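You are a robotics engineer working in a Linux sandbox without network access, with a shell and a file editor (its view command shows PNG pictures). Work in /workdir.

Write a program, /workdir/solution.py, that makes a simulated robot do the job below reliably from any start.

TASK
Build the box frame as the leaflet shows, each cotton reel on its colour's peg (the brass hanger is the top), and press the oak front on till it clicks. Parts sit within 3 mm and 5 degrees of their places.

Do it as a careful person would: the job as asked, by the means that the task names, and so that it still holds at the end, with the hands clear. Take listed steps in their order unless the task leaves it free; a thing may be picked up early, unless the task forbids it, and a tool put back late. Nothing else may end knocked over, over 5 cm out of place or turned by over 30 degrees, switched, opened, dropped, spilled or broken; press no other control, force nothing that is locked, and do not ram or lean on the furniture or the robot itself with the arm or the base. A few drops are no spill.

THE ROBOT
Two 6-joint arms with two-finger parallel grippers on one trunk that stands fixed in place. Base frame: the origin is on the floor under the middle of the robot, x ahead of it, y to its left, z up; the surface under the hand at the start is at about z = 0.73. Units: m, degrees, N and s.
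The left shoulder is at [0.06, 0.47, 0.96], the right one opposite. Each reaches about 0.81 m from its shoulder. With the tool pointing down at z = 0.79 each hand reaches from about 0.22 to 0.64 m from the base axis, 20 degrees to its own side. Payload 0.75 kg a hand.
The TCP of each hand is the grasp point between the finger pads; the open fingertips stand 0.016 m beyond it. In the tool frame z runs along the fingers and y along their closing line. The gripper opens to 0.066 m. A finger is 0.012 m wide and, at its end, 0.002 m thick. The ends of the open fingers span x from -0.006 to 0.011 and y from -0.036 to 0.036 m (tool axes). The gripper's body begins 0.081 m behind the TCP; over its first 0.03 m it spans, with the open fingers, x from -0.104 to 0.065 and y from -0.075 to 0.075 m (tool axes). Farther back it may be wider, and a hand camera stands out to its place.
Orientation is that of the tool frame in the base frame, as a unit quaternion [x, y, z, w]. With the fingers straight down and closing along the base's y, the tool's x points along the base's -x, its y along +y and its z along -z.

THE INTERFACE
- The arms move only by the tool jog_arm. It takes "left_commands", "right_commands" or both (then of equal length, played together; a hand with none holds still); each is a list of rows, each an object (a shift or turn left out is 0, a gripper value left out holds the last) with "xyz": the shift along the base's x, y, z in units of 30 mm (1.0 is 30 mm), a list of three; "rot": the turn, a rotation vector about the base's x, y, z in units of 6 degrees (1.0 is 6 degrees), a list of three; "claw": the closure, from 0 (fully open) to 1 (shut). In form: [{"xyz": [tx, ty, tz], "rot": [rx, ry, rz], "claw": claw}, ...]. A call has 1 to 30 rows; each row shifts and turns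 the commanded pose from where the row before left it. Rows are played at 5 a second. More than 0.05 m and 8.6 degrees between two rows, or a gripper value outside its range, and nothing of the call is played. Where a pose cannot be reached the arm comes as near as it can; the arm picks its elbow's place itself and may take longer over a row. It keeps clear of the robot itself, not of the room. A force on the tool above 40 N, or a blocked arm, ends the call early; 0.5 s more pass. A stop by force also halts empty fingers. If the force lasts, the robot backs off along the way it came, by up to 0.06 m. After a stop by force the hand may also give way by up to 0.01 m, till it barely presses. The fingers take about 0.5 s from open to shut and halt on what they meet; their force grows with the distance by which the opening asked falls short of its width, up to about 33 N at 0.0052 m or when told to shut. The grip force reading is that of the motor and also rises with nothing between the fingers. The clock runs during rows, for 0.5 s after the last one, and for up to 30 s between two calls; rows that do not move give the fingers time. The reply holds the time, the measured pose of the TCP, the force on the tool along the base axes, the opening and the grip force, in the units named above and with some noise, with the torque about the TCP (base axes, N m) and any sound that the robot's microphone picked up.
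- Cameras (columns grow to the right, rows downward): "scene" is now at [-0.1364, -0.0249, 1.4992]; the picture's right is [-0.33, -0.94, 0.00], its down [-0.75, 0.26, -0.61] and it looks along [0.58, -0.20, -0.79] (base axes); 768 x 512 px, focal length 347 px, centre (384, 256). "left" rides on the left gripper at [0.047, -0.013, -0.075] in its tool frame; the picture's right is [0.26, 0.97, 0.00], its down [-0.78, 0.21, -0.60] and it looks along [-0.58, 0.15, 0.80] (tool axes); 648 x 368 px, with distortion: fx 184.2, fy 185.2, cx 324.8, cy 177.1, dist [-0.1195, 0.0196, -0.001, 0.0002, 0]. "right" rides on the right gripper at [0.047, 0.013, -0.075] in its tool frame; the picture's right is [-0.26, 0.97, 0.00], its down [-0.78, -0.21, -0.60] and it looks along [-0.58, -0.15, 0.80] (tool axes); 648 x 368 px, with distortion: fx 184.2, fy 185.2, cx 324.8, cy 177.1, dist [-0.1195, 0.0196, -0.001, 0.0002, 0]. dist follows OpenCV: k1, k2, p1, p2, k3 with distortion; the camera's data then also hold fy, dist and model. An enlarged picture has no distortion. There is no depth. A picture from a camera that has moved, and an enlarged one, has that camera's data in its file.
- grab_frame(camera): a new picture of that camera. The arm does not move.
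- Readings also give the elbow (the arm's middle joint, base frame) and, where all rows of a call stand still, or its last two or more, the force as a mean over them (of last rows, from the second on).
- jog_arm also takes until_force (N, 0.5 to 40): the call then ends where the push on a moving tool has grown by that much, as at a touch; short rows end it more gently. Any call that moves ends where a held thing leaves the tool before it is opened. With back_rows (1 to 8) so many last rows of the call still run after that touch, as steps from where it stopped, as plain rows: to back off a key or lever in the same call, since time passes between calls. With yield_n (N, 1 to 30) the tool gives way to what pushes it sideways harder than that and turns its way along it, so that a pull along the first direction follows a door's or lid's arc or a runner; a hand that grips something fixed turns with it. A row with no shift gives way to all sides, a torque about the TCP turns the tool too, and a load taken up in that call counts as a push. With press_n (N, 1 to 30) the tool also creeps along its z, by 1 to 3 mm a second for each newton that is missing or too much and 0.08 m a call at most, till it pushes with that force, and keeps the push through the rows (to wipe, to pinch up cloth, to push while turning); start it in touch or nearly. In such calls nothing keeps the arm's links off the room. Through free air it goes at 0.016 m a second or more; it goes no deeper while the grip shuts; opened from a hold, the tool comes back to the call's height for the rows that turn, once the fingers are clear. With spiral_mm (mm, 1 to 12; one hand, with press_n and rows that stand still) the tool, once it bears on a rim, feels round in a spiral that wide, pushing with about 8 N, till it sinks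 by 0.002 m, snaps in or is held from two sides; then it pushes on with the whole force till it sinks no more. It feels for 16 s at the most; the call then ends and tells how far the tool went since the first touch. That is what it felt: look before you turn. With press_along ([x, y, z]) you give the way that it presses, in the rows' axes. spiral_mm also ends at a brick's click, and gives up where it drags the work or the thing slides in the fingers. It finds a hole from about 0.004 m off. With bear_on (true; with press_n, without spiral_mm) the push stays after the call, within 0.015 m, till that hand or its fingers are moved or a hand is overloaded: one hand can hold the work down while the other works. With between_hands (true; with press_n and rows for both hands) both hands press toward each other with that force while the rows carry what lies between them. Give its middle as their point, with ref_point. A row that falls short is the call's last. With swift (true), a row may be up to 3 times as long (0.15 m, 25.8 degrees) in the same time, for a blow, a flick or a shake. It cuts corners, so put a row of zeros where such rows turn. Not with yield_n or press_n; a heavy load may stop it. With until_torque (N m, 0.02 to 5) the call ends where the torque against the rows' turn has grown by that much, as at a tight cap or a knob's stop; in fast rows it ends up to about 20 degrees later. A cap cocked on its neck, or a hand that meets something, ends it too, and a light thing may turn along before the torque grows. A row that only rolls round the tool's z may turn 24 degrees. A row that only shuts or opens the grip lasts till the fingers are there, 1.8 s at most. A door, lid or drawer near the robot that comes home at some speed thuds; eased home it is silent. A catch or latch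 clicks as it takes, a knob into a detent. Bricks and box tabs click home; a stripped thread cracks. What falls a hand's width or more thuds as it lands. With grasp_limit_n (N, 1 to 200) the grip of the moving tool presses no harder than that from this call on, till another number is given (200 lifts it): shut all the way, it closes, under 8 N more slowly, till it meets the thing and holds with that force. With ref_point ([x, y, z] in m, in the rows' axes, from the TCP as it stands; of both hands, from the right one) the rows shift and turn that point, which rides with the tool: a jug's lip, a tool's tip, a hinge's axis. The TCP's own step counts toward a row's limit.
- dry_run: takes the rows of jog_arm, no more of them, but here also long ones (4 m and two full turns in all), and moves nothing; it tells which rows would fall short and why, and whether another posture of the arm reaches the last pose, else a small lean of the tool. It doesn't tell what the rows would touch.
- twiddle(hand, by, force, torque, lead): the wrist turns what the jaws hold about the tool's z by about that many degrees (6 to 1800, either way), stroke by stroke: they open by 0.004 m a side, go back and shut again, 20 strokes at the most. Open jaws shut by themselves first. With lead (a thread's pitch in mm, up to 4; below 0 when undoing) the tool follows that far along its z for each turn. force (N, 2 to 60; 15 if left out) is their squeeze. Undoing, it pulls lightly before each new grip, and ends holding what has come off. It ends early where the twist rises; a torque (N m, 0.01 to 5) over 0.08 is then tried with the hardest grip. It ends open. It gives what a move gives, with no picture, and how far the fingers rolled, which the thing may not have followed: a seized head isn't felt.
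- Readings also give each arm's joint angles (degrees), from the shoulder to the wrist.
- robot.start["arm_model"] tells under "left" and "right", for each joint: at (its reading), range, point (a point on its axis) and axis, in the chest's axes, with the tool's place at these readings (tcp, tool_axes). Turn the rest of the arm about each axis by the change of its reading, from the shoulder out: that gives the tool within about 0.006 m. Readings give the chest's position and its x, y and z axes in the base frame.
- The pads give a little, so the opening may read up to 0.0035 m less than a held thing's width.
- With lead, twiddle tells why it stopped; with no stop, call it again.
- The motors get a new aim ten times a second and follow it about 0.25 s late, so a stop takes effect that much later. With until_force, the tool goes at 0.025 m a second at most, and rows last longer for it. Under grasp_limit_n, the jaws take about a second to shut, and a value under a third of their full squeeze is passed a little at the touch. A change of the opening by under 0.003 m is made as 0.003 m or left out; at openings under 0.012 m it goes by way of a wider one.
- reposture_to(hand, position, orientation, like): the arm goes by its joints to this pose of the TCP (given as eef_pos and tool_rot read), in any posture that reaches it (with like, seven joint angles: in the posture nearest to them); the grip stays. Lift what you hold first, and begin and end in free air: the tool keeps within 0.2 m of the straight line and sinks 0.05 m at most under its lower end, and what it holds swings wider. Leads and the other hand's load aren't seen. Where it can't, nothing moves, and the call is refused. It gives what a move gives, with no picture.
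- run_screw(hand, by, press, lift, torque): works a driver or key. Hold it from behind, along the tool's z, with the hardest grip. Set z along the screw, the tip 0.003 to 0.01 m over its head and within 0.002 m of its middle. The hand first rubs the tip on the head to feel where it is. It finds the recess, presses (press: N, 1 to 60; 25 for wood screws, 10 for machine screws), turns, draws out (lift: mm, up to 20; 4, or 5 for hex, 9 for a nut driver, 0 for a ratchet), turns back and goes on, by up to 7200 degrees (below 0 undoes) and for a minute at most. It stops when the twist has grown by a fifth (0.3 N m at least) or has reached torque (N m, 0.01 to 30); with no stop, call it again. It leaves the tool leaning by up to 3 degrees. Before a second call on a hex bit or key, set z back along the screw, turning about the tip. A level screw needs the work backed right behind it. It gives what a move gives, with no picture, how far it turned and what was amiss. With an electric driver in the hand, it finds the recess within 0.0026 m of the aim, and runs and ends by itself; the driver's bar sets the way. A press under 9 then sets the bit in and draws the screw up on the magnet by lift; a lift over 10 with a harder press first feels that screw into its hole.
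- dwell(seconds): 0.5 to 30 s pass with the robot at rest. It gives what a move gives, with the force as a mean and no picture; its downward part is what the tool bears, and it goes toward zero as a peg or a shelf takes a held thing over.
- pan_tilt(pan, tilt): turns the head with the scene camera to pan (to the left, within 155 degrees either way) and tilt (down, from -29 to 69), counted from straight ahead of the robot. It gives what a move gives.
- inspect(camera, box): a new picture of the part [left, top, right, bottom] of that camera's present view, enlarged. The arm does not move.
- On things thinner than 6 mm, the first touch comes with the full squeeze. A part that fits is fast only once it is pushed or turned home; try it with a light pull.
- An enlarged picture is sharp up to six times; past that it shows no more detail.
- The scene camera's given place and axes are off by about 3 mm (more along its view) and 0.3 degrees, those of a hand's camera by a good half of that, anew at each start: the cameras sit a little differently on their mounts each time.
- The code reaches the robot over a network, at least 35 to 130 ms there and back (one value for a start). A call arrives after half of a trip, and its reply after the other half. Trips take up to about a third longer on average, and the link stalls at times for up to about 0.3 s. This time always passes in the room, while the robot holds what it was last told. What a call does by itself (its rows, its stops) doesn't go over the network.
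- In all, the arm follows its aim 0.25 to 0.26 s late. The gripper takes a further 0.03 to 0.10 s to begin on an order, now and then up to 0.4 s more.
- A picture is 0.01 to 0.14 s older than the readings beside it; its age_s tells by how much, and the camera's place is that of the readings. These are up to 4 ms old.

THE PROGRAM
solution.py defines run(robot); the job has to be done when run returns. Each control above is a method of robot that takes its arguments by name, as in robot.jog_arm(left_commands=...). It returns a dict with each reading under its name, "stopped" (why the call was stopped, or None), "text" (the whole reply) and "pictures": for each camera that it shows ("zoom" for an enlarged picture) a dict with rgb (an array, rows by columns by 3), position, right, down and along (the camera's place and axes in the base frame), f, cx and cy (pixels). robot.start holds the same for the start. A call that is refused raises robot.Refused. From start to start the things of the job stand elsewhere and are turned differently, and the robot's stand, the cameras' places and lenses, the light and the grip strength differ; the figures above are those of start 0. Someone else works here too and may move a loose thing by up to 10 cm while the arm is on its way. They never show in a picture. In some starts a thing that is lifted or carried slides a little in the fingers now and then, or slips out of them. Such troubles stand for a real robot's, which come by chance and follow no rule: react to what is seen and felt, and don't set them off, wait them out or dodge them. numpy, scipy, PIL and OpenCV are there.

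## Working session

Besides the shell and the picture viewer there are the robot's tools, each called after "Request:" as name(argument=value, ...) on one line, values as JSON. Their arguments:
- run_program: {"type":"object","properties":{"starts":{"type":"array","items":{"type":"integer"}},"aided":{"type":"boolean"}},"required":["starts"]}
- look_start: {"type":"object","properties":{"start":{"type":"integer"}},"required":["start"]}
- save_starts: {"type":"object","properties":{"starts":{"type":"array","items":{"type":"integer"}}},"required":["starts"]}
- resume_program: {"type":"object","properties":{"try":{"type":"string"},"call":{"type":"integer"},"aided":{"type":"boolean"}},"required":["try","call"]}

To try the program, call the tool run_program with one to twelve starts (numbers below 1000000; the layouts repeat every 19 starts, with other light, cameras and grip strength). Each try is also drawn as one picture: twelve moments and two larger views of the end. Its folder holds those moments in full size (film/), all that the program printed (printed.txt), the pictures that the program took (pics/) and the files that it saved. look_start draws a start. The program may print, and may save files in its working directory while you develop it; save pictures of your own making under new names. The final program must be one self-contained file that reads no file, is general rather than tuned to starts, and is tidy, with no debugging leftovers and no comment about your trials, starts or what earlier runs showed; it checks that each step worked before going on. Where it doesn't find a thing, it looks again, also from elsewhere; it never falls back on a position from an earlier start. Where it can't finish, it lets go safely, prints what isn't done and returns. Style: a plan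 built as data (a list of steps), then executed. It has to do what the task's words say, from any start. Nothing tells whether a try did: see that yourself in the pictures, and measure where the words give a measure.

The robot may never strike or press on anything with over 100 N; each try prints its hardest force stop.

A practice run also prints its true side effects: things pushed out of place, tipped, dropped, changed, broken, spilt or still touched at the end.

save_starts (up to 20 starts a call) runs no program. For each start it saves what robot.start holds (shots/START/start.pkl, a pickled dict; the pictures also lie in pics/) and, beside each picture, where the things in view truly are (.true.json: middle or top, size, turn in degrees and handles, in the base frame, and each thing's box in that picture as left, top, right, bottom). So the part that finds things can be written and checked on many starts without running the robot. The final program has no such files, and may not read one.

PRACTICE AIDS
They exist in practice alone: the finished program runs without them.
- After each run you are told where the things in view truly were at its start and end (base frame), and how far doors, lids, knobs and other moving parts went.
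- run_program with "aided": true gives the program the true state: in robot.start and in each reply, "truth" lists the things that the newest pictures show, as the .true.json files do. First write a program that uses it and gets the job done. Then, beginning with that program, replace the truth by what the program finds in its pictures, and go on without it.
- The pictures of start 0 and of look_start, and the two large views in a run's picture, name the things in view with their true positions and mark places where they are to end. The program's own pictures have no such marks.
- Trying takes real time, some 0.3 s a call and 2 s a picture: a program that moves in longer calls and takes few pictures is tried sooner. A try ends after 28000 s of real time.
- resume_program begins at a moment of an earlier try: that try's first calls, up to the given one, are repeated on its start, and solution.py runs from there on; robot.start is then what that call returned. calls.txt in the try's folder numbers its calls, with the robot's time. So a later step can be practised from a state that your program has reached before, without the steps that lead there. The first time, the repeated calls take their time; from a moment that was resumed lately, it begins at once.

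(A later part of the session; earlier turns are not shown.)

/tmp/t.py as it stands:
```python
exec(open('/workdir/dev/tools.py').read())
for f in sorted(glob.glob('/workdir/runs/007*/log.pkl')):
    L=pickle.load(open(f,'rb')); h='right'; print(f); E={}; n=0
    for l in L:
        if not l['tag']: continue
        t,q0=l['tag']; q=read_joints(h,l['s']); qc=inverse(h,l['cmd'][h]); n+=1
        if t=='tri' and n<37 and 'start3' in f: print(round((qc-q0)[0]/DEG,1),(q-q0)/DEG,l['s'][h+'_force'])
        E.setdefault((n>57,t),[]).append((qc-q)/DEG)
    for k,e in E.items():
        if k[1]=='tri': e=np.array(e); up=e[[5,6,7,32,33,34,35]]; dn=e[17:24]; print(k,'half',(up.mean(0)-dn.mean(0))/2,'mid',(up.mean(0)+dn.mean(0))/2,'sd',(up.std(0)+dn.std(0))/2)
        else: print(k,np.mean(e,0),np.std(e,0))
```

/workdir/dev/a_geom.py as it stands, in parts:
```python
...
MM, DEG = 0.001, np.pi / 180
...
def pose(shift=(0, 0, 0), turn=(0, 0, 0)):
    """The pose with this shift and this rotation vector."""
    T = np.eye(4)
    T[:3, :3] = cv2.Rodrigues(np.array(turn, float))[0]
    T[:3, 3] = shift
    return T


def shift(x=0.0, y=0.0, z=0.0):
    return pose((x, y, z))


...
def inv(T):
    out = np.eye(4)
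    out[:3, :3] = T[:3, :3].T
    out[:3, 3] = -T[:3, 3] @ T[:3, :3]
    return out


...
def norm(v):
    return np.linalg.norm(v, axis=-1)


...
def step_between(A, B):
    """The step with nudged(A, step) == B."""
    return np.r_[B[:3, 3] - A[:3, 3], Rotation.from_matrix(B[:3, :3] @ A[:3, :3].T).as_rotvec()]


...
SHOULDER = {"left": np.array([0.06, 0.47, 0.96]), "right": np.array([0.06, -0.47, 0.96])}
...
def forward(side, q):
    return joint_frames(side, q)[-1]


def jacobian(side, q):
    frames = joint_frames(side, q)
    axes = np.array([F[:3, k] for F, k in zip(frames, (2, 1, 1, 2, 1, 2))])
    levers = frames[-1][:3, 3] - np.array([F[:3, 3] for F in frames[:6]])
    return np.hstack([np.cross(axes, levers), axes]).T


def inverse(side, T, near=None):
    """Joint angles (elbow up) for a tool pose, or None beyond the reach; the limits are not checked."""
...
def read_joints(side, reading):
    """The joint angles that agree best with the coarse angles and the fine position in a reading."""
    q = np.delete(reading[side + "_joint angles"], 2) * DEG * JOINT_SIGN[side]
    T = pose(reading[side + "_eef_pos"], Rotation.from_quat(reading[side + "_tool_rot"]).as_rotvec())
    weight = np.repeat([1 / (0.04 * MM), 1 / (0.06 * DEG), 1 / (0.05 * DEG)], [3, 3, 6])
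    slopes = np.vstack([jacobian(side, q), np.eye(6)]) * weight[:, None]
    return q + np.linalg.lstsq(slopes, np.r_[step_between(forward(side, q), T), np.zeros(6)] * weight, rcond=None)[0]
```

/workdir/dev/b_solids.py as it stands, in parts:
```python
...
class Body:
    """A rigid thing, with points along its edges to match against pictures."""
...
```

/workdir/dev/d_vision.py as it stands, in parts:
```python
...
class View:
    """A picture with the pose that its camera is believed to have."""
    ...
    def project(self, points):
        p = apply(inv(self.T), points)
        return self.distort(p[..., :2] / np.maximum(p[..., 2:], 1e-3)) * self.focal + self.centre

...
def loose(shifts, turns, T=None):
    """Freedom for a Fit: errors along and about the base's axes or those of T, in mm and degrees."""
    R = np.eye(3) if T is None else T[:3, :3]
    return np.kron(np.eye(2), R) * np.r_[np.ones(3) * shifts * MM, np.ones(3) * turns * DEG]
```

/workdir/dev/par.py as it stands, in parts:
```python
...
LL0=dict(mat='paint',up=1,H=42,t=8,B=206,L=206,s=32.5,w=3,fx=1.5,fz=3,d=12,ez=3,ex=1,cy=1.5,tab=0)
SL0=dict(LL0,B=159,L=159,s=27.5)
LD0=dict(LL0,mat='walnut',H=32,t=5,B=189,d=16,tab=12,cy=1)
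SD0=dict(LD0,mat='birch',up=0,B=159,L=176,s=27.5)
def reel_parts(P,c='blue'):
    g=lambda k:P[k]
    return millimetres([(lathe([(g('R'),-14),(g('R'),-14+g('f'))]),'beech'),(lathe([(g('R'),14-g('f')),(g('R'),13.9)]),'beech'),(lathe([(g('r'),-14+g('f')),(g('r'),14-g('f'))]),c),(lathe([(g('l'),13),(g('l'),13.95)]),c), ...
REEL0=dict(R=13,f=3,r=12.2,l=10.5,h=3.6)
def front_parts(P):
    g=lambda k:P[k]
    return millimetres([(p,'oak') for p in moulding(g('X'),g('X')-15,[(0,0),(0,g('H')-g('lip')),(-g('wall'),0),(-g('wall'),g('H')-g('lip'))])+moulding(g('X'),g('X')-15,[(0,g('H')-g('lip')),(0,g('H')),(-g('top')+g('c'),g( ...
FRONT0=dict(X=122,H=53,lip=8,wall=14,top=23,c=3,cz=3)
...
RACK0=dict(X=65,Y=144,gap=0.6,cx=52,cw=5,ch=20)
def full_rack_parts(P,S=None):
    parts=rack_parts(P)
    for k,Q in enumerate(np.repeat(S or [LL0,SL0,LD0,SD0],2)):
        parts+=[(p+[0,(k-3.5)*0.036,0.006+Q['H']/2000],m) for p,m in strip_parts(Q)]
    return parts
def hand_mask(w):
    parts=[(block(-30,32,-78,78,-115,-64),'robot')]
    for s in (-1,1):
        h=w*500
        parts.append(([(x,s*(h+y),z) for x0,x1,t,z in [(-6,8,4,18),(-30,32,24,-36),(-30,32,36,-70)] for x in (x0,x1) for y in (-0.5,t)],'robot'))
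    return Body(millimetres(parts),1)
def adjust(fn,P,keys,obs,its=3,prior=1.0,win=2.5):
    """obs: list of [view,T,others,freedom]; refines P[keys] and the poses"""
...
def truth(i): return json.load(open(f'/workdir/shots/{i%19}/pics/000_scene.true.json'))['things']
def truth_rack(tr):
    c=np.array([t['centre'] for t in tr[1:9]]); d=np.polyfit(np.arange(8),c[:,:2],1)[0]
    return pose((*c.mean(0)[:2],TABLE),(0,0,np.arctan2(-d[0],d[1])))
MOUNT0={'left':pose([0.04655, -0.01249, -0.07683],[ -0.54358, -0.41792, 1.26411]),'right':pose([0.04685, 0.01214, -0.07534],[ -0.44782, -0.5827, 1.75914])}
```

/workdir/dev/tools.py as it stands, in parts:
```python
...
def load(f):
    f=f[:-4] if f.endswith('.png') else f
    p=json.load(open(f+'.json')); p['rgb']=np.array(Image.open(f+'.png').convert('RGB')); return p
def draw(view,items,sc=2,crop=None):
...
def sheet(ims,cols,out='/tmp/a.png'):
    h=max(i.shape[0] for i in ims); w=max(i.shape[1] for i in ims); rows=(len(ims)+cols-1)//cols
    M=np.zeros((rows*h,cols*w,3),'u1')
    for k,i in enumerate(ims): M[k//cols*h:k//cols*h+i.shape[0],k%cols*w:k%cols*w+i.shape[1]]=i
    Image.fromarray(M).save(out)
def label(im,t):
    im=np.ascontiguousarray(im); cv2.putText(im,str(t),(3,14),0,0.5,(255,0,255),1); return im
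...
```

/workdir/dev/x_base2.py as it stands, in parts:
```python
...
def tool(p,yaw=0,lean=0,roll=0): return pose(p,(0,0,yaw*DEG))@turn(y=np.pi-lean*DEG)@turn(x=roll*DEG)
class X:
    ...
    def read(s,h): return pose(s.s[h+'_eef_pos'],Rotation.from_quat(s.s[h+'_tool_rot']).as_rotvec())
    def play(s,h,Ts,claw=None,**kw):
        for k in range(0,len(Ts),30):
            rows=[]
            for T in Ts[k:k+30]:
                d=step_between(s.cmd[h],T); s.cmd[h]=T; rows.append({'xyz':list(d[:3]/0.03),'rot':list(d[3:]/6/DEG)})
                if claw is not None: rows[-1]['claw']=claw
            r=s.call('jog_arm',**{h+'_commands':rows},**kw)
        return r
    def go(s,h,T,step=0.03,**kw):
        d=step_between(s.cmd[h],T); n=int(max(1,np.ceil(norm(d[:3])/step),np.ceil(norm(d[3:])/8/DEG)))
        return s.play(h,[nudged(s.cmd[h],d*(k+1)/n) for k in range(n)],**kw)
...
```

Request:
run_program(starts=[3,24])

```text
start 3: the program ran to its end; ended at 215 s after 118 calls; force stops 0; side effects: none; picture: runs/007_start3/film.png
truly, at the start (base frame, m): box frame back middle [0.524, -0.053, 0.749], turned -90.0 degrees; long lining strip middle [0.497, 0.144, 0.757], turned 20.0 degrees; long lining strip middle [0.485, 0.178, 0.757], turned 20.0 degrees; short lining strip middle [0.473, 0.212, 0.757], turned 20.0 degrees; short lining strip middle [0.461, 0.245, 0.757], turned 20.0 degrees; long divider middle [0.448, 0.279, 0.752], turned 20.0 degrees; long divider middle [0.436, 0.313, 0.752], turned 20.0 degrees; short divider middle [0.424, 0.347, 0.752], turned 20.0 degrees; short divider middle [0.412, 0.381, 0.752], turned 20.0 degrees; red cotton reel middle [0.337, -0.506, 0.744], turned -113.0 degrees; orange cotton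 reel middle [0.408, -0.385, 0.744], turned -90.0 degrees; yellow cotton reel middle [0.331, -0.307, 0.744], turned -78.0 degrees; green cotton reel middle [0.401, -0.435, 0.744], turned -81.0 degrees; blue cotton reel middle [0.358, -0.161, 0.744], turned -144.0 degrees; purple cotton reel middle [0.401, -0.281, 0.744], turned -66.0 degrees; pink cotton reel middle [0.364, -0.368, 0.744], turned -89.0 degrees
truly, at the end (base frame, m): box frame back middle [0.524, -0.053, 0.749], turned -90.0 degrees; long lining strip middle [0.497, 0.144, 0.757], turned 20.0 degrees; long lining strip middle [0.485, 0.178, 0.757], turned 20.0 degrees; short lining strip middle [0.473, 0.212, 0.757], turned 20.0 degrees; short lining strip middle [0.461, 0.245, 0.757], turned 20.0 degrees; long divider middle [0.448, 0.279, 0.752], turned 20.0 degrees; long divider middle [0.436, 0.313, 0.752], turned 20.0 degrees; short divider middle [0.424, 0.347, 0.752], turned 20.0 degrees; short divider middle [0.412, 0.381, 0.752], turned 20.0 degrees; red cotton reel middle [0.337, -0.506, 0.744], turned -113.0 degrees; orange cotton reel middle [0.408, -0.385, 0.744], turned -90.0 degrees; yellow cotton reel middle [0.331, -0.307, 0.744], turned -78.0 degrees; green cotton reel middle [0.401, -0.435, 0.744], turned -81.0 degrees; blue cotton reel middle [0.358, -0.161, 0.744], turned -144.0 degrees; purple cotton reel middle [0.401, -0.281, 0.744], turned -66.0 degrees; pink cotton reel middle [0.364, -0.368, 0.744], turned -89.0 degrees
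every row is in reach

start 24: the program ran to its end; ended at 216 s after 118 calls; force stops 0; side effects: none; picture: runs/007_start24/film.png
truly, at the start (base frame, m): box frame back middle [0.435, -0.069, 0.749], turned -87.0 degrees; long lining strip middle [0.443, 0.125, 0.757], turned 15.0 degrees; long lining strip middle [0.434, 0.16, 0.757], turned 15.0 degrees; short lining strip middle [0.424, 0.195, 0.757], turned 15.0 degrees; short lining strip middle [0.415, 0.23, 0.757], turned 15.0 degrees; long divider middle [0.406, 0.265, 0.752], turned 15.0 degrees; long divider middle [0.397, 0.299, 0.752], turned 15.0 degrees; short divider middle [0.387, 0.334, 0.752], turned 15.0 degrees; short divider middle [0.378, 0.369, 0.752], turned 15.0 degrees; red cotton reel middle [0.304, -0.527, 0.744], turned -116.0 degrees; orange cotton reel middle [0.322, -0.39, 0.744], turned -97.0 degrees; yellow cotton reel middle [0.263, -0.313, 0.744], turned -82.0 degrees; green cotton reel middle [0.239, -0.472, 0.744], turned -102.0 degrees; blue cotton reel middle [0.249, -0.228, 0.744], turned -122.0 degrees; purple cotton reel middle [0.322, -0.272, 0.744], turned -89.0 degrees; pink cotton reel middle [0.255, -0.358, 0.744], turned 1.0 degrees
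truly, at the end (base frame, m): box frame back middle [0.435, -0.069, 0.749], turned -87.0 degrees; long lining strip middle [0.443, 0.125, 0.757], turned 15.0 degrees; long lining strip middle [0.434, 0.16, 0.757], turned 15.0 degrees; short lining strip middle [0.424, 0.195, 0.757], turned 15.0 degrees; short lining strip middle [0.415, 0.23, 0.757], turned 15.0 degrees; long divider middle [0.406, 0.265, 0.752], turned 15.0 degrees; long divider middle [0.397, 0.299, 0.752], turned 15.0 degrees; short divider middle [0.387, 0.334, 0.752], turned 15.0 degrees; short divider middle [0.378, 0.369, 0.752], turned 15.0 degrees; red cotton reel middle [0.304, -0.527, 0.744], turned -116.0 degrees; orange cotton reel middle [0.322, -0.39, 0.744], turned -97.0 degrees; yellow cotton reel middle [0.263, -0.313, 0.744], turned -82.0 degrees; green cotton reel middle [0.239, -0.472, 0.744], turned -102.0 degrees; blue cotton reel middle [0.249, -0.228, 0.744], turned -122.0 degrees; purple cotton reel middle [0.322, -0.272, 0.744], turned -89.0 degrees; pink cotton reel middle [0.255, -0.358, 0.744], turned 1.0 degrees
every row is in reach
```

```bash
python3 /tmp/t.py
```

```text
/workdir/runs/007_start24/log.pkl
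(False, 'tri') half [ 0.11  1.08 -0.54  0.2   0.23  0.02] mid [ 0.17 -0.47 -1.01 -0.4   0.58  0.53] sd [0.05 0.24 0.14 0.15 0.17 0.2 ]
(False, 'd0') [ 0.16 -0.64 -1.   -0.39  0.55  0.49] [0.03 0.58 0.17 0.08 0.05 0.12]
(False, 'd1') [ 0.12 -0.37 -1.04 -0.21  0.62  0.46] [0.06 0.35 0.16 0.11 0.19 0.15]
(False, 'd2') [ 0.16  0.12 -1.2  -0.35  0.62  0.43] [0.17 0.61 0.46 0.22 0.27 0.27]
(True, 'tri') half [ 0.05  0.76 -0.53  0.21  0.35 -0.  ] mid [ 0.37  0.28 -0.55 -0.76 -0.05  0.93] sd [0.07 0.24 0.09 0.12 0.14 0.19]
(True, 'd0') [ 0.29  0.4  -0.48 -0.58 -0.29  0.65] [0.04 0.23 0.1  0.08 0.1  0.12]
(True, 'd1') [ 0.3   0.47 -0.48 -0.51 -0.23  0.72] [0.08 0.06 0.11 0.16 0.09 0.22]
(True, 'd2') [ 0.15  0.63 -0.47 -0.57 -0.36  0.58] [0.18 0.59 0.44 0.23 0.28 0.27]
/workdir/runs/007_start3/log.pkl
0.2 [-0.06 -0.59  1.22  1.13 -0.32 -0.58] [-9.8, -10.0, 2.1]
0.4 [ 0.03 -0.6   1.19  1.17 -0.32 -0.61] [-7.8, -8.4, 2.7]
0.6 [ 0.32 -0.35  1.07  1.19 -0.31 -0.32] [-11.3, -10.8, 0.9]
0.8 [ 0.38 -0.14  0.72  1.75 -0.05 -0.15] [-10.0, -10.2, 1.4]
1.0 [0.67 0.09 0.64 1.67 0.09 0.17] [-10.2, -11.6, 1.9]
1.2 [0.87 0.35 0.12 1.92 0.79 0.35] [-10.4, -11.0, 0.4]
1.4 [ 1.17  0.51 -0.    1.93  0.78  0.47] [-7.0, -8.6, 3.0]
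1.6 [ 1.15  0.72 -0.18  2.5   0.89  0.66] [-8.8, -10.4, 1.1]
1.4 [ 1.17  0.7  -0.14  2.16  0.9   0.75] [-6.4, -7.4, 1.7]
1.2 [ 1.09  0.74 -0.18  2.12  0.89  0.84] [-9.6, -8.5, 1.0]
1.0 [ 0.94  0.72 -0.18  2.04  0.88  0.25] [-2.4, -1.0, 1.9]
0.8 [ 0.6   0.74  0.06  1.84  0.23 -0.03] [5.5, 5.9, 1.0]
0.6 [ 0.47  0.71  0.31  1.75 -0.02  0.06] [2.3, 3.6, -0.4]
0.4 [ 0.35  0.7   0.33  1.32 -0.02 -0.26] [0.5, 1.8, -1.9]
0.2 [ 0.16  0.71  0.38  1.11 -0.01 -0.35] [6.1, 7.0, 0.1]
-0.0 [-0.11  0.72  0.53  1.05 -0.12 -0.56] [6.1, 7.0, -2.3]
-0.2 [-0.32  0.74  1.05  1.06 -0.73 -1.14] [10.0, 10.0, -1.9]
-0.4 [-0.61  0.74  1.23  0.94 -0.83 -1.45] [10.6, 10.6, -3.2]
-0.6 [-0.82  0.73  1.24  0.72 -0.82 -1.44] [7.0, 7.5, -3.7]
-0.8 [-0.85  0.74  1.43  0.05 -0.92 -1.43] [12.0, 12.1, -3.8]
-1.0 [-1.1   0.58  1.69  0.01 -1.23 -1.46] [10.8, 12.4, -4.4]
-1.2 [-1.38  0.3   1.95  0.05 -1.43 -2.15] [13.8, 12.8, -4.7]
-1.4 [-1.6   0.16  2.12 -0.04 -1.79 -2.33] [12.4, 11.6, -4.4]
-1.6 [-1.65  0.09  2.15 -0.56 -1.8  -2.33] [10.3, 10.3, -5.3]
-1.4 [-1.7  -0.1   2.3  -0.47 -2.01 -2.33] [10.8, 9.8, -3.6]
-1.2 [-1.64 -0.14  2.31 -0.07 -2.   -2.34] [4.5, 3.0, -5.8]
-1.0 [-1.46 -0.13  2.25  0.05 -1.6  -2.24] [-3.5, -3.3, -5.1]
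-0.8 [-1.17 -0.14  2.12  0.05 -1.53 -1.84] [0.0, -1.4, -3.2]
-0.6 [-0.89 -0.13  1.93  0.01 -1.24 -1.66] [-1.9, -5.1, -4.4]
-0.4 [-0.71 -0.13  1.44  0.21 -0.62 -1.15] [-5.2, -6.1, -2.2]
-0.2 [-0.59 -0.16  1.47  0.52 -0.57 -1.07] [-4.6, -3.9, -0.5]
-0.0 [-0.39 -0.17  1.48  0.72 -0.59 -1.08] [-6.3, -7.4, -0.4]
0.2 [-0.06 -0.19  1.49  0.76 -0.6  -0.73] [-7.2, -6.4, 1.6]
0.4 [-0.06 -0.16  1.01  1.44 -0.32 -0.65] [-8.3, -9.6, -1.4]
0.6 [ 0.23 -0.17  1.04  1.46 -0.33 -0.25] [-5.8, -6.4, 1.8]
0.8 [ 0.53 -0.01  0.56  1.43  0.12  0.04] [-10.0, -11.0, 1.5]
(False, 'tri') half [ 0.1   1.11 -0.39  0.21  0.22  0.05] mid [ 0.24 -0.37 -1.07 -0.96  0.48  0.85] sd [0.08 0.17 0.11 0.18 0.13 0.14]
(False, 'd0') [ 0.23 -0.64 -1.   -0.87  0.45  0.84] [0.03 0.55 0.09 0.16 0.08 0.13]
(False, 'd1') [ 0.2  -0.25 -1.13 -0.83  0.55  0.88] [0.03 0.32 0.09 0.11 0.16 0.1 ]
(False, 'd2') [ 0.24  0.39 -1.29 -0.9   0.64  0.83] [0.15 0.53 0.37 0.2  0.16 0.34]
(True, 'tri') half [ 0.05  0.9  -0.43  0.29  0.27 -0.05] mid [ 0.46  0.47 -0.51 -1.15 -0.36  1.27] sd [0.1  0.19 0.16 0.19 0.16 0.22]
(True, 'd0') [ 0.44  0.42 -0.44 -1.04 -0.49  1.15] [0.05 0.18 0.08 0.14 0.08 0.15]
(True, 'd1') [ 0.49  0.59 -0.47 -1.04 -0.46  1.18] [0.07 0.1  0.06 0.1  0.1  0.2 ]
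(True, 'd2') [ 0.35  0.73 -0.46 -0.97 -0.54  1.01] [0.09 0.57 0.28 0.14 0.22 0.34]
```

```bash
cat > /tmp/t.py <<'EOF'
exec(open('/workdir/dev/tools.py').read())
L=pickle.load(open('/workdir/runs/007_start3/log.pkl','rb')); h='right'; A=[]
for l in L:
    if not l['tag'] or l['tag'][0]!='tri': continue
    t,q0=l['tag']; q=read_joints(h,l['s']); qc=inverse(h,l['cmd'][h]); tau=-jacobian(h,q).T@np.r_[l['s'][h+'_force'],l['s'][h+'_moment']]
    A.append([(qc-q0)/DEG,(q-q0)/DEG,tau])
A=np.array(A); ims=[]
for j in range(6):
    im=np.full((300,740,3),255,'u1'); e=A[:,0,j]-A[:,1,j]; e[:36]-=e[:36].mean(); e[36:]-=e[36:].mean(); t=A[:,2,j].copy(); print(j,t[:36].mean().round(2),t[36:].mean().round(2),t.std().round(2),np.polyfit(e,t,1)[0]/DEG,np.corrcoef(e,t)[0,1])
    for y,c in ((A[:,0,j],(150,150,150)),(A[:,0,j]-e,(0,0,255)),(e,(0,160,0)),((t-t.mean())/t.std()*e.std(),(255,0,0))):
        cv2.polylines(im,[np.c_[np.arange(len(y))*10+10,150-80*y].astype('i4')],False,c,1,cv2.LINE_AA)
    ims.append(label(im,j+1))
sheet(ims,2)
EOF
python3 /tmp/t.py
```

```text
0 0.04 -0.0 0.33 64.09595489087097 0.5142966073912935
1 -0.67 -0.64 0.78 -3.856295564058191 -0.06856348684843369
2 -0.68 -0.05 3.04 401.6779451523486 0.8763872221981615
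3 -0.01 0.04 0.19 21.56612640602574 0.48674231633689913
4 -0.27 0.27 1.75 -203.74151335653158 -0.577564815510997
5 0.0 0.01 0.07 6.887029352501236 0.4248774680471163
```

View /tmp/a.png

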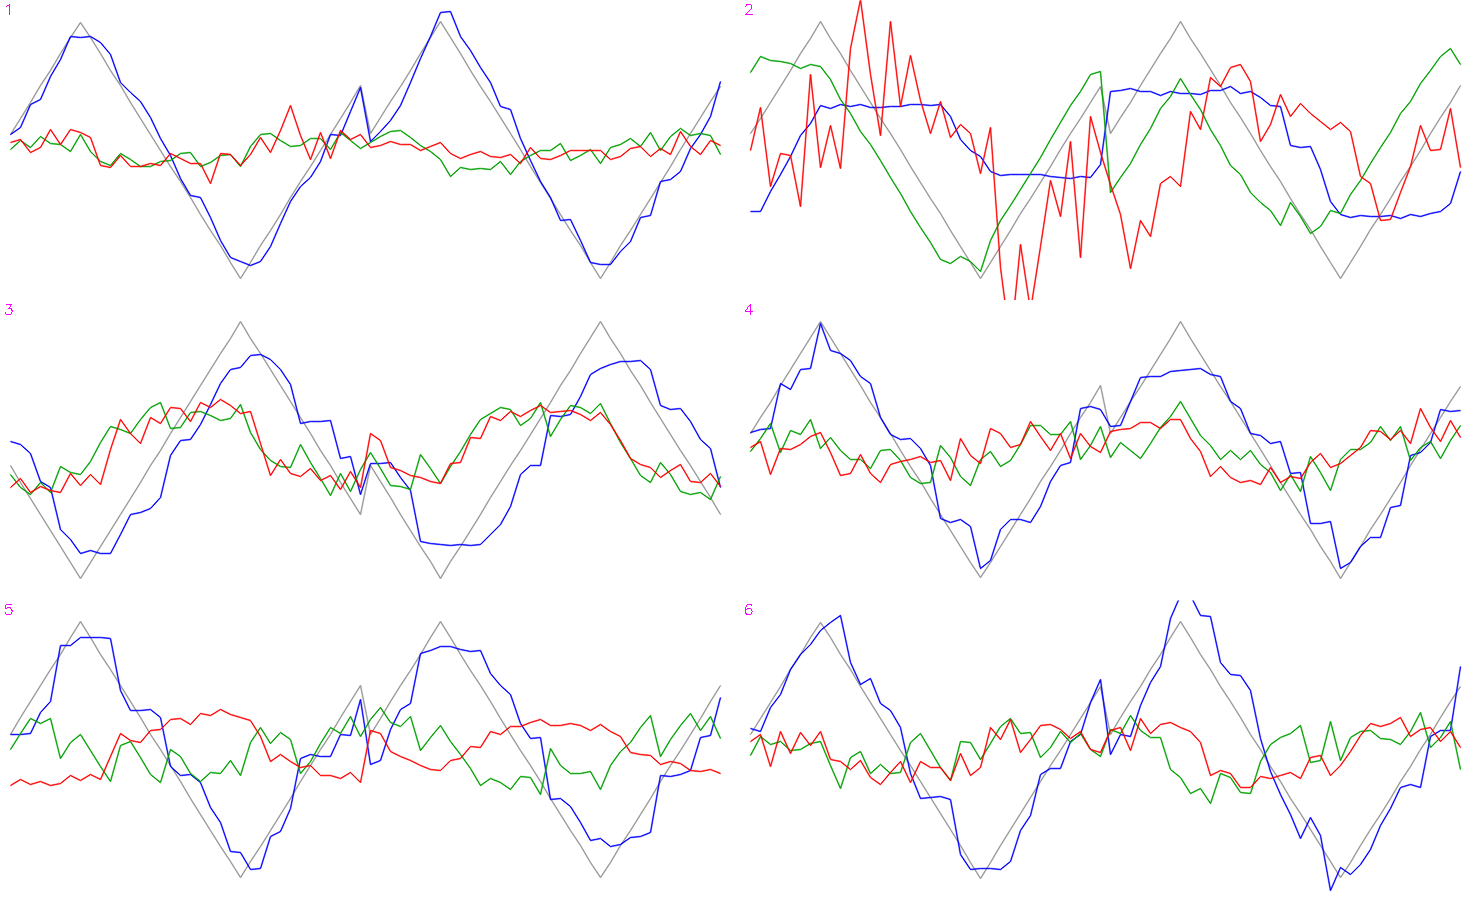

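```bash
cd /workdir; cat dev/a_geom.py dev/x_base2.py - > solution.py <<'EOF'
HALF=np.array([0.08,0.9,0.42,0.2,0.22,0.05])*DEG
def run(robot):
    x=X(robot); rng=np.random.default_rng(1)
    for h in SHOULDER: x.cmd[h]=tool(x.cmd[h][:3,3])
    x.go('left',tool([0.33,0.45,1.05])); h='right'
    st={'s':np.zeros(6)}
    def Q(): return read_joints(h,x.s)
    def step(dq,n=1,comp=0.8,dither=0):
        q=Q(); qc=inverse(h,x.cmd[h],q); s=st['s']
        want=np.clip(dq/(np.array([.04,.12,.12,.1,.08,.1])*DEG),-1,1)
        lead=np.abs(want)**2*(np.sign(dq)-s)*HALF*comp
        path=[qc+lead+dq*(k+1)/n for k in range(n)]
        if dither: path+=[path[-1]+a*DEG*np.array([0.15,0,0,.5,.5,.5]) for a in (1,-1,.8,-.65,.5,-.35,0)]
        x.play(h,[forward(h,a) for a in path]+[forward(h,path[-1])])
        mv=Q()-q; s=np.clip(s+(lead+dq-mv)/HALF,-1,1); st['s']=np.where(np.abs(mv)>0.12*DEG,np.sign(mv),s)
        if dither: st['s'][[0,3,4,5]]=0
    def correct(T,gain):
        q=Q(); e=step_between(forward(h,q),T); W=1/np.array([.3*MM,.3*MM,1.5*MM,1*DEG,1*DEG,.15*DEG])
        A=np.vstack([jacobian(h,q)*W[:,None],np.diag(1/(np.array([2,.4,.4,1,1,2])*DEG))])
        return gain*np.linalg.lstsq(A,np.r_[e*W,np.zeros(6)],rcond=None)[0]
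    err=lambda T: step_between(T,forward(h,Q()))*U
    for k in range(18):
        mode=k%3
        P,lean=[([0.47,-0.06,0.85],22),([0.38,-0.15,0.85],0)][k//3%2]
        T=tool(P+rng.normal(size=3)*[0.015,0.015,0],rng.uniform(10,80),lean)
        x.go(h,shift(z=0.05)@T); q=Q(); x.go(h,shift(z=0.015)@T); st['s']=np.sign(Q()-q); e0=err(shift(z=0.015)@T)
        step(inverse(h,T,Q())-Q(),3); line=f'{mode} {e0[:3].round(1)} :'
        for it in range(10):
            e=err(T); line+=f' {norm(e[:2]):.1f}'
            if norm(e[:2])<0.4 and abs(e[5])<0.2: break
            step(correct(T,[0.8,0.6,0.9][mode]),comp=[0.8,0.4,np.array([0,.8,.8,0,0,0])][mode],dither=mode==2)
        line+=f' {e[2:].round(1)} down'
        for it in range(3):
            q=Q(); step(inverse(h,shift(z=-0.004)@forward(h,q),q)-q,3); line+=f' {err(T)[:3].round(1)}'
        print(line)
EOF
```

```text
(no output)
```

Request:
run_program(starts=[3])

```text
start 3: the program ran to its end; ended at 309 s after 212 calls; force stops 0; side effects: none; picture: runs/008_start3/film.png
truly, at the start (base frame, m): box frame back middle [0.524, -0.053, 0.749], turned -90.0 degrees; long lining strip middle [0.497, 0.144, 0.757], turned 20.0 degrees; long lining strip middle [0.485, 0.178, 0.757], turned 20.0 degrees; short lining strip middle [0.473, 0.212, 0.757], turned 20.0 degrees; short lining strip middle [0.461, 0.245, 0.757], turned 20.0 degrees; long divider middle [0.448, 0.279, 0.752], turned 20.0 degrees; long divider middle [0.436, 0.313, 0.752], turned 20.0 degrees; short divider middle [0.424, 0.347, 0.752], turned 20.0 degrees; short divider middle [0.412, 0.381, 0.752], turned 20.0 degrees; red cotton reel middle [0.337, -0.506, 0.744], turned -113.0 degrees; orange cotton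 reel middle [0.408, -0.385, 0.744], turned -90.0 degrees; yellow cotton reel middle [0.331, -0.307, 0.744], turned -78.0 degrees; green cotton reel middle [0.401, -0.435, 0.744], turned -81.0 degrees; blue cotton reel middle [0.358, -0.161, 0.744], turned -144.0 degrees; purple cotton reel middle [0.401, -0.281, 0.744], turned -66.0 degrees; pink cotton reel middle [0.364, -0.368, 0.744], turned -89.0 degrees
truly, at the end (base frame, m): box frame back middle [0.524, -0.053, 0.749], turned -90.0 degrees; long lining strip middle [0.497, 0.144, 0.757], turned 20.0 degrees; long lining strip middle [0.485, 0.178, 0.757], turned 20.0 degrees; short lining strip middle [0.473, 0.212, 0.757], turned 20.0 degrees; short lining strip middle [0.461, 0.245, 0.757], turned 20.0 degrees; long divider middle [0.448, 0.279, 0.752], turned 20.0 degrees; long divider middle [0.436, 0.313, 0.752], turned 20.0 degrees; short divider middle [0.424, 0.347, 0.752], turned 20.0 degrees; short divider middle [0.412, 0.381, 0.752], turned 20.0 degrees; red cotton reel middle [0.337, -0.506, 0.744], turned -113.0 degrees; orange cotton reel middle [0.408, -0.385, 0.744], turned -90.0 degrees; yellow cotton reel middle [0.331, -0.307, 0.744], turned -78.0 degrees; green cotton reel middle [0.401, -0.435, 0.744], turned -81.0 degrees; blue cotton reel middle [0.358, -0.161, 0.744], turned -144.0 degrees; purple cotton reel middle [0.401, -0.281, 0.744], turned -66.0 degrees; pink cotton reel middle [0.364, -0.368, 0.744], turned -89.0 degrees
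0 [-2.  -0.4  3.4] : 0.8 0.4 [-0.6 -0.1 -0.1  0. ] down [-0.3 -0.3 -4.2] [-0.5 -0.7 -7.7] [ -0.1  -0.2 -12.2]
1 [-1.1 -1.8  2.4] : 2.4 3.3 1.4 0.6 0.1 [-4.4 -0.5  0.5 -0.1] down [-1.2 -1.  -7.8] [-1.4 -0.8 -8.5] [-1.1 -0.1 -9.2]
2 [-2.  -1.1  4.2] : 2.6 0.4 1.3 0.9 0.6 0.6 0.4 1.1 0.5 1.1 [-0.3 -0.4  0.2  0.1] down [0.3 1.3 0.6] [ 0.5  1.6 -0.1] [ 0.9  2.  -0.5]
0 [-0.1  0.2  7.4] : 1.1 1.6 0.8 0.6 0.3 [-0.7  0.1 -0.1  0.1] down [-0.8 -0.8 -2.7] [-0.5 -0.6 -4.9] [-0.6 -0.3 -8.6]
1 [-2.5  0.7  8.5] : 1.0 1.0 1.0 0.7 0.5 0.5 0.6 0.4 [-1.1 -0.1  0.1  0.1] down [ 0.2  0.2 -4.5] [ 0.8  0.8 -7.5] [  1.4   1.4 -11. ]
2 [-1.3 -0.2  8.4] : 0.6 0.8 2.5 0.6 1.7 1.9 0.8 1.4 0.3 [-0.9  0.   0.1  0.1] down [-0.1  0.2 -2.2] [ 0.3  0.3 -4.5] [ 0.9  0.8 -7.5]
0 [-1.3  0.3  7.4] : 0.6 0.9 1.2 0.3 0.9 0.4 0.3 [-0.3 -0.1 -0.1 -0. ] down [-0.1  0.3 -1.8] [ 0.6  0.  -5.1] [ 0.4  0.2 -9.2]
1 [-1.8 -0.5  6.3] : 1.0 0.6 0.8 1.5 1.3 1.4 1.4 0.8 0.7 0.9 [-2.2 -0.3  0.1  0.1] down [ 0.7  0.1 -2.1] [ 0.8  0.  -3.8] [ 1.2  0.3 -5.9]
2 [-1.7 -0.5  5.9] : 1.1 1.6 2.2 0.4 [-1.4 -0.1  0.  -0. ] down [ 0.5 -0.1 -1. ] [ 0.8  0.2 -4. ] [ 1.1  0.8 -7.5]
0 [-1.6  0.6  9.2] : 0.9 0.9 0.2 [-1.   0.1 -0.1  0.1] down [ 0.3 -0.3 -5.1] [ 0.5  0.1 -8.4] [  0.7  -0.1 -11.7]
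1 [-0.4 -0.1  9.7] : 1.1 0.8 0.8 0.8 0.8 0.2 [-0.8  0.1 -0.   0.1] down [ 0.2  0.8 -3.2] [ 0.   0.6 -6.7] [ -0.1   0.4 -11.6]
2 [-2.   0.5  8.1] : 0.8 1.4 0.7 1.2 0.3 [ 0.1 -0.2  0.  -0. ] down [-1.7 -1.7 -3.4] [-1.1 -1.  -4.8] [-0.5 -0.6 -8.6]
0 [-0.9 -0.9  6.7] : 0.9 1.0 1.0 0.6 0.7 1.1 1.2 0.2 [-0.5  0.1  0.   0.1] down [-0.4 -1.4 -3.6] [-0.4 -0.8 -7. ] [ -0.8  -1.  -10.4]
1 [-2.4  0.1  5.5] : 3.4 2.4 1.1 0.8 0.5 0.7 1.0 0.5 2.6 1.4 [-0.  -0.3  0.3 -0.1] down [-0.4 -0.2 -0.1] [ 0.3 -0.3 -1.4] [ 0.5  0.3 -1.8]
2 [ 0.3 -1.3  6.6] : 3.9 1.4 1.5 0.9 0.6 0.5 0.5 0.6 0.3 [-0.1 -0.3  0.2 -0. ] down [1.  0.9 0.6] [ 0.9  0.9 -0.9] [ 1.2  1.3 -1.3]
0 [0.7 0.8 9.3] : 1.2 0.8 1.1 0.1 [-1.3  0.2 -0.2 -0. ] down [ 0.3 -0.3 -2.8] [-0.  -1.  -6.8] [ -0.1  -0.8 -10.7]
1 [-0.4  1.2 10.1] : 1.0 1.0 2.0 1.2 0.3 [-1.3 -0.  -0.2 -0. ] down [-0.5  0.3 -3.9] [-0.5  0.6 -7.3] [ -1.    0.1 -11.7]
2 [ 1.3  0.2 10.5] : 0.6 0.4 0.6 1.0 0.5 0.5 0.4 0.1 [-0.3 -0.1 -0.1  0.2] down [-2.  -1.5 -3.5] [-0.9 -0.6 -4.8] [-0.7 -0.2 -8.2]
```

```bash
cd /workdir; cat > /tmp/c4.py <<'EOF'
exec(open('/workdir/dev/tools.py').read())
C=pickle.load(open('/tmp/cal2.pkl','rb')); Ls={s:pickle.load(open(f'/workdir/runs/006_start{s}/log.pkl','rb')) for s in (5,3,18)}
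S0=[LL0,SL0,LD0,SD0]
P0=dict(RACK0,pitch=36)
for i,Q in enumerate(S0):
    for k in ['s','w','fx','fz','d','ez','ex','cy']+(['B','tab'] if i>1 else []): P0[f'{k}{i}']=Q[k]
def fn(P):
    return full_rack_parts(P,[{k:P.get(f'{k}{i}',v) for k,v in Q.items()} for i,Q in enumerate(S0)])
B=Body(fn(P0)); obs=[]; ims=[]
for s,L in list(Ls.items())+[(0,None)]:
    v=View([l for l in L if l['tag']=='rack'][0]['pictures']['zoom'] if L else load('/workdir/runs/003_start0/pics/006_zoom')); T=truth_rack(truth(s)); f=Fit(v,B,T,loose(5,[.3,.3,1])); print(f.match,step_between(T,f.T)*U); obs.append([v,f.T,[],loose(3,.3)])
ims.append(draw(v,[f],1))
for n in ('023','027','024','030'):
    v=View(load(f'/workdir/runs/005_start0/pics/{n}_zoom')); M=[(hand_mask(0.066),v.T@inv(MOUNT0['left']))]
    f=Fit(v,B,T if n=='023' else T1,loose(6,3) if n=='023' else loose(2,1),M); f=Fit(v,B,f.T,loose(2,1),M); print(f.match,step_between(T,f.T)*U); ims.append(draw(v,[f],1))
    if n=='023': T1=f.T
    if f.match>0.5: obs.append([v,f.T,M,loose(2,1)])
ho=[[View(Ls[c['s']][c['k']]['pictures'][c['h']]),c['T'],[(hand_mask(c['w']),c['tool'])],loose(3,1)] for c in C if c['name']=='rack' and c['match']>0.7]
keys=[k for k in P0 if k!='pitch']
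P=adjust(fn,P0,list(RACK0),obs,4,3,12)
P=adjust(fn,P,keys,obs+ho[:20],4,1,3)
sheet([ims[0],ims[1],ims[2],ims[3]],2)
EOF
time python3 /tmp/c4.py
```

```text
0.6309156940510335 [-2.72 -1.21 -0.04 -0.37  0.19  0.09]
0.6257092573370969 [ 2.32  0.34 -3.46 -0.27  0.14  0.14]
0.7003823492950183 [ 1.3  -5.79 -4.15 -0.53  0.19 -0.08]
0.7160058052966773 [-3.84 -4.77 -3.37 -0.59  0.2   0.  ]
0.7545033930540506 [-15.16  -2.71  -3.52   0.49   0.76  -4.33]
0.7328192942299241 [-11.01  -1.78  -2.53   1.06   0.65  -4.75]
0.553679860065489 [-14.93  -3.37  -3.2    0.24   0.86  -4.47]
0.353316758522891 [-13.49   3.47   2.57   2.97  -1.61  -4.11]
med 0.377 X=65.04(0.05) Y=142.00(0.03) gap=0.71(0.05) cx=54.67(0.03) cw=5.83(0.03) ch=15.14(0.05)
med 0.185 X=64.59(0.05) Y=142.35(0.04) gap=1.06(0.04) cx=55.05(0.03) cw=5.73(0.02) ch=15.39(0.05) s0=32.47(0.06) w0=2.80(0.10) fx0=1.39(0.12) fz0=3.71(0.74) d0=14.06(0.20) ez0=0.37(0.15) ex0=1.00(1.00) cy0=1.50(1.00) s1=27.51(0.04) w1=2.76(0.06) fx1=1.35(0.09) fz1=3.61(0.53) d1=13.93(0.13) ez1=0.46(0.13) ex1=1.00(1.00) cy1=0.23(0.13) s2=32.53(0.05) w2=2.99(0.05) fx2=1.32(0.10) fz2=3.70(0.60) d2=16.18(0.12) ez2=2.79(0.27) ex2=1.76(0.32) cy2=0.30(0.04) B2=188.52(0.17) tab2=12.58(0.15) s3=27.49(0.34) w3=3.10(0.47) fx3=1.64(0.85) fz3=2.74(0.28) d3=16.00(1.00) ez3=3.00(1.00) ex3=1.79(0.25) cy3=0.36(0.06) B3=158.47(0.18) tab3=12.68(0.13)
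real	0m21.608s
user	0m29.496s
sys	0m0.251s
```

View /tmp/a.png

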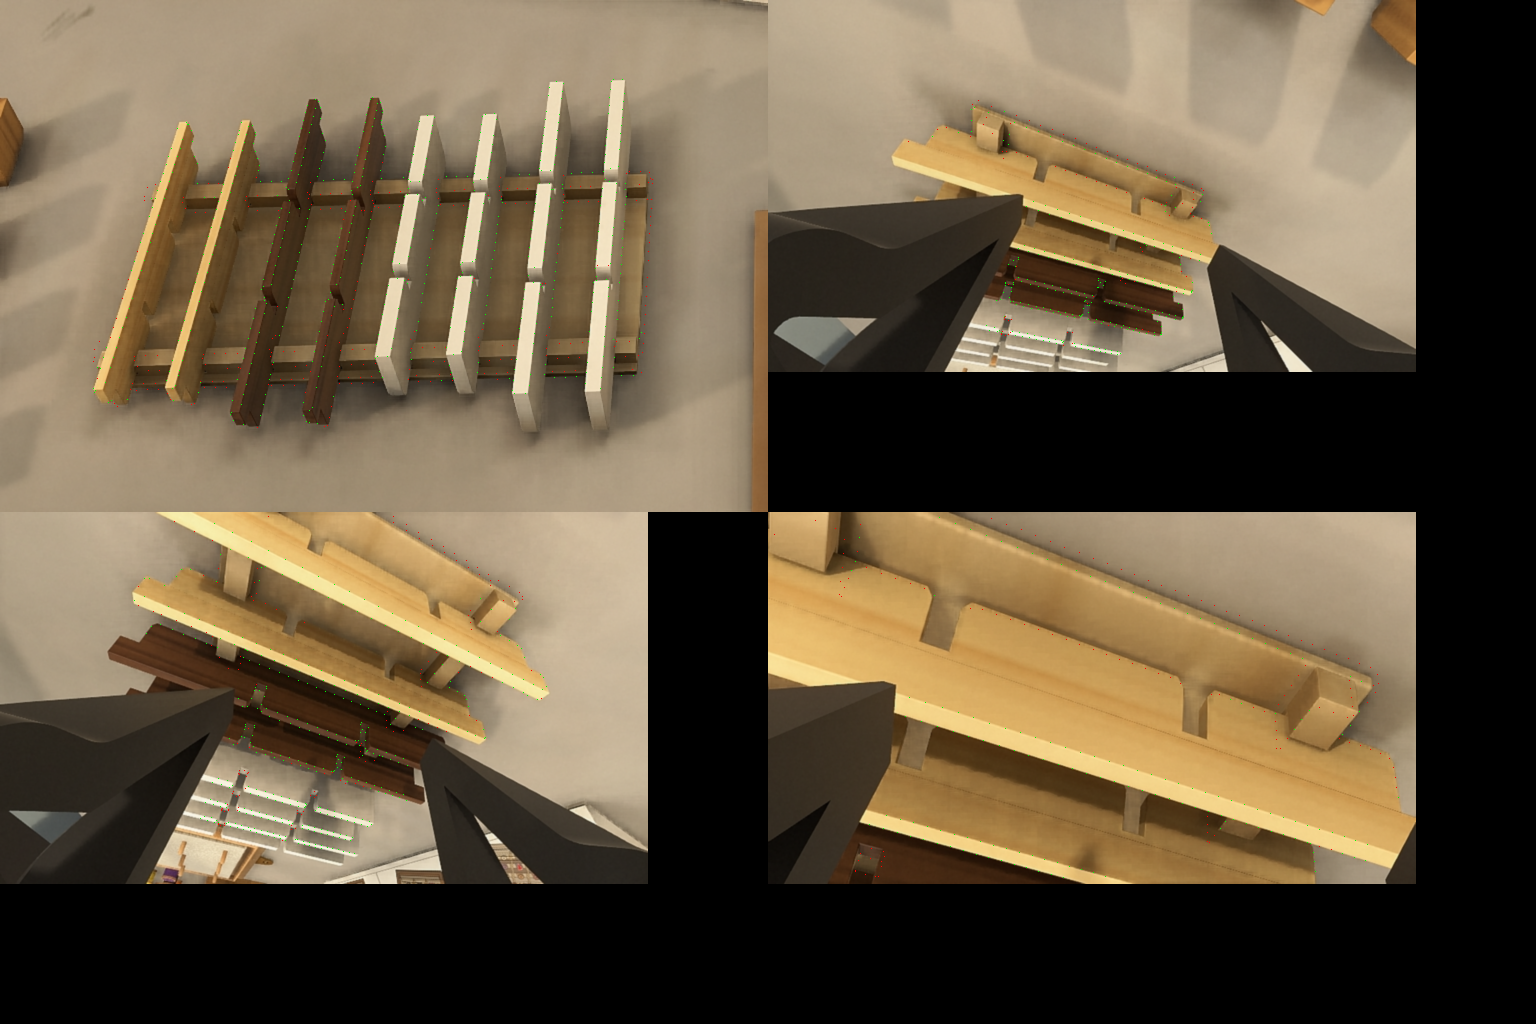

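```bash
cd /workdir; cat > /tmp/c5.py <<'EOF'
exec(open('/workdir/dev/tools.py').read())
Ls={s:pickle.load(open(f'/workdir/runs/006_start{s}/log.pkl','rb')) for s in (5,3,18)}
views=[(0,View(load('/workdir/runs/003_start0/pics/008_zoom')))]+[(s,View([l for l in L if l['tag']=='front'][0]['pictures']['zoom'])) for s,L in Ls.items()]
for k in (9,12,13,14):
    c=truth(0)[k]['name'].split()[0]; B=Body(reel_parts(REEL0,c),1.5*MM); obs=[]
    for s,v in views:
        f=Fit(v,B,shift(*truth(s)[k]['centre']),loose([6,6,2],.3))
        if f.match>0.5: obs.append([v,f.T,[],loose([2,2,1],.3)])
    print(c,len(obs),end=' '); adjust(lambda P:reel_parts(P,c),REEL0,list(REEL0),obs)
B=Body(front_parts(FRONT0)); v=View(load('/workdir/runs/003_start0/pics/007_zoom')); f=Fit(v,B,pose((.467,-.418,.73),(0,0,-94.7*DEG)),loose(3,[.3,.3,1])); obs=[[v,f.T,[],loose(2,.3)]]; print(f.match)
for (s,v),c in zip(views[1:],[(.485,-.37,-90),(.59,-.39,-80),(.51,-.385,-88)]):
    f=Fit(v,B,pose((c[0],c[1],.73),(0,0,c[2]*DEG)),loose([15,15,2],[.3,.3,4])); print(f.match)
    if f.match>.5: obs.append([v,f.T,[],loose(2,.3)])
for n in ('017','018'):
    v=View(load(f'/workdir/runs/005_start0/pics/{n}_zoom')); M=[(hand_mask(0.066),v.T@inv(MOUNT0['right']))]
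    f=Fit(v,B,obs[0][1] if n=='017' else f.T,loose(6,2.5) if n=='017' else loose(.3,.1),M); print(f.match); obs.append([v,f.T,M,loose(1,.3)])
P=adjust(front_parts,FRONT0,list(FRONT0),obs,5,2,5)
# fingers: mean silhouette over the starts, shifted by nothing
ims=[]
for h in ('right','left'):
    A=np.array([pickle.load(open(f'/workdir/shots/{i}/start.pkl','rb'))['pictures'][h]['rgb'] for i in range(20)])
    p=dict(pickle.load(open(f'/workdir/shots/0/start.pkl','rb'))['pictures'][h]); p['rgb']=np.median(A,0); v=View(p,MOUNT0[h])
    G=[[x*MM,s*0.033,z*MM] for s in(-1,1) for x in range(-30,31,10) for z in np.arange(-60,21,1.)]+[[x*MM,s*0.033,z*MM] for s in(-1,1) for x in np.arange(-30,31,1.) for z in range(-60,21,10)]
    v.rgb=255*(v.rgb/255)**0.6
    ims.append(draw(v,[v.project(np.array(G))],2.3,(0,100,648,368)))
sheet(ims,1)
EOF
time python3 /tmp/c5.py
```

```text
red 4 med 0.193 R=13.02(0.07) f=4.12(0.16) r=12.23(0.09) l=11.12(0.08) h=3.82(0.15)
green 4 med 0.241 R=13.31(0.06) f=4.04(0.17) r=12.24(0.10) l=11.03(0.08) h=3.63(0.14)
blue 4 med 0.232 R=13.25(0.06) f=3.90(0.19) r=12.05(0.10) l=11.01(0.07) h=3.79(0.12)
purple 4 med 0.213 R=13.32(0.06) f=3.84(0.20) r=12.10(0.11) l=11.04(0.08) h=3.74(0.13)
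0.7211868682040751
0.771902049530699
0.7544256719925444
0.7158790306149423
0.721850827095877
0.573696761301838
med 0.163 X=121.85(0.11) H=53.95(0.10) lip=6.37(0.81) wall=12.07(0.10) top=23.89(0.05) c=3.00(2.00) cz=2.19(0.06)
real	0m3.321s
user	0m4.746s
sys	0m0.143s
```

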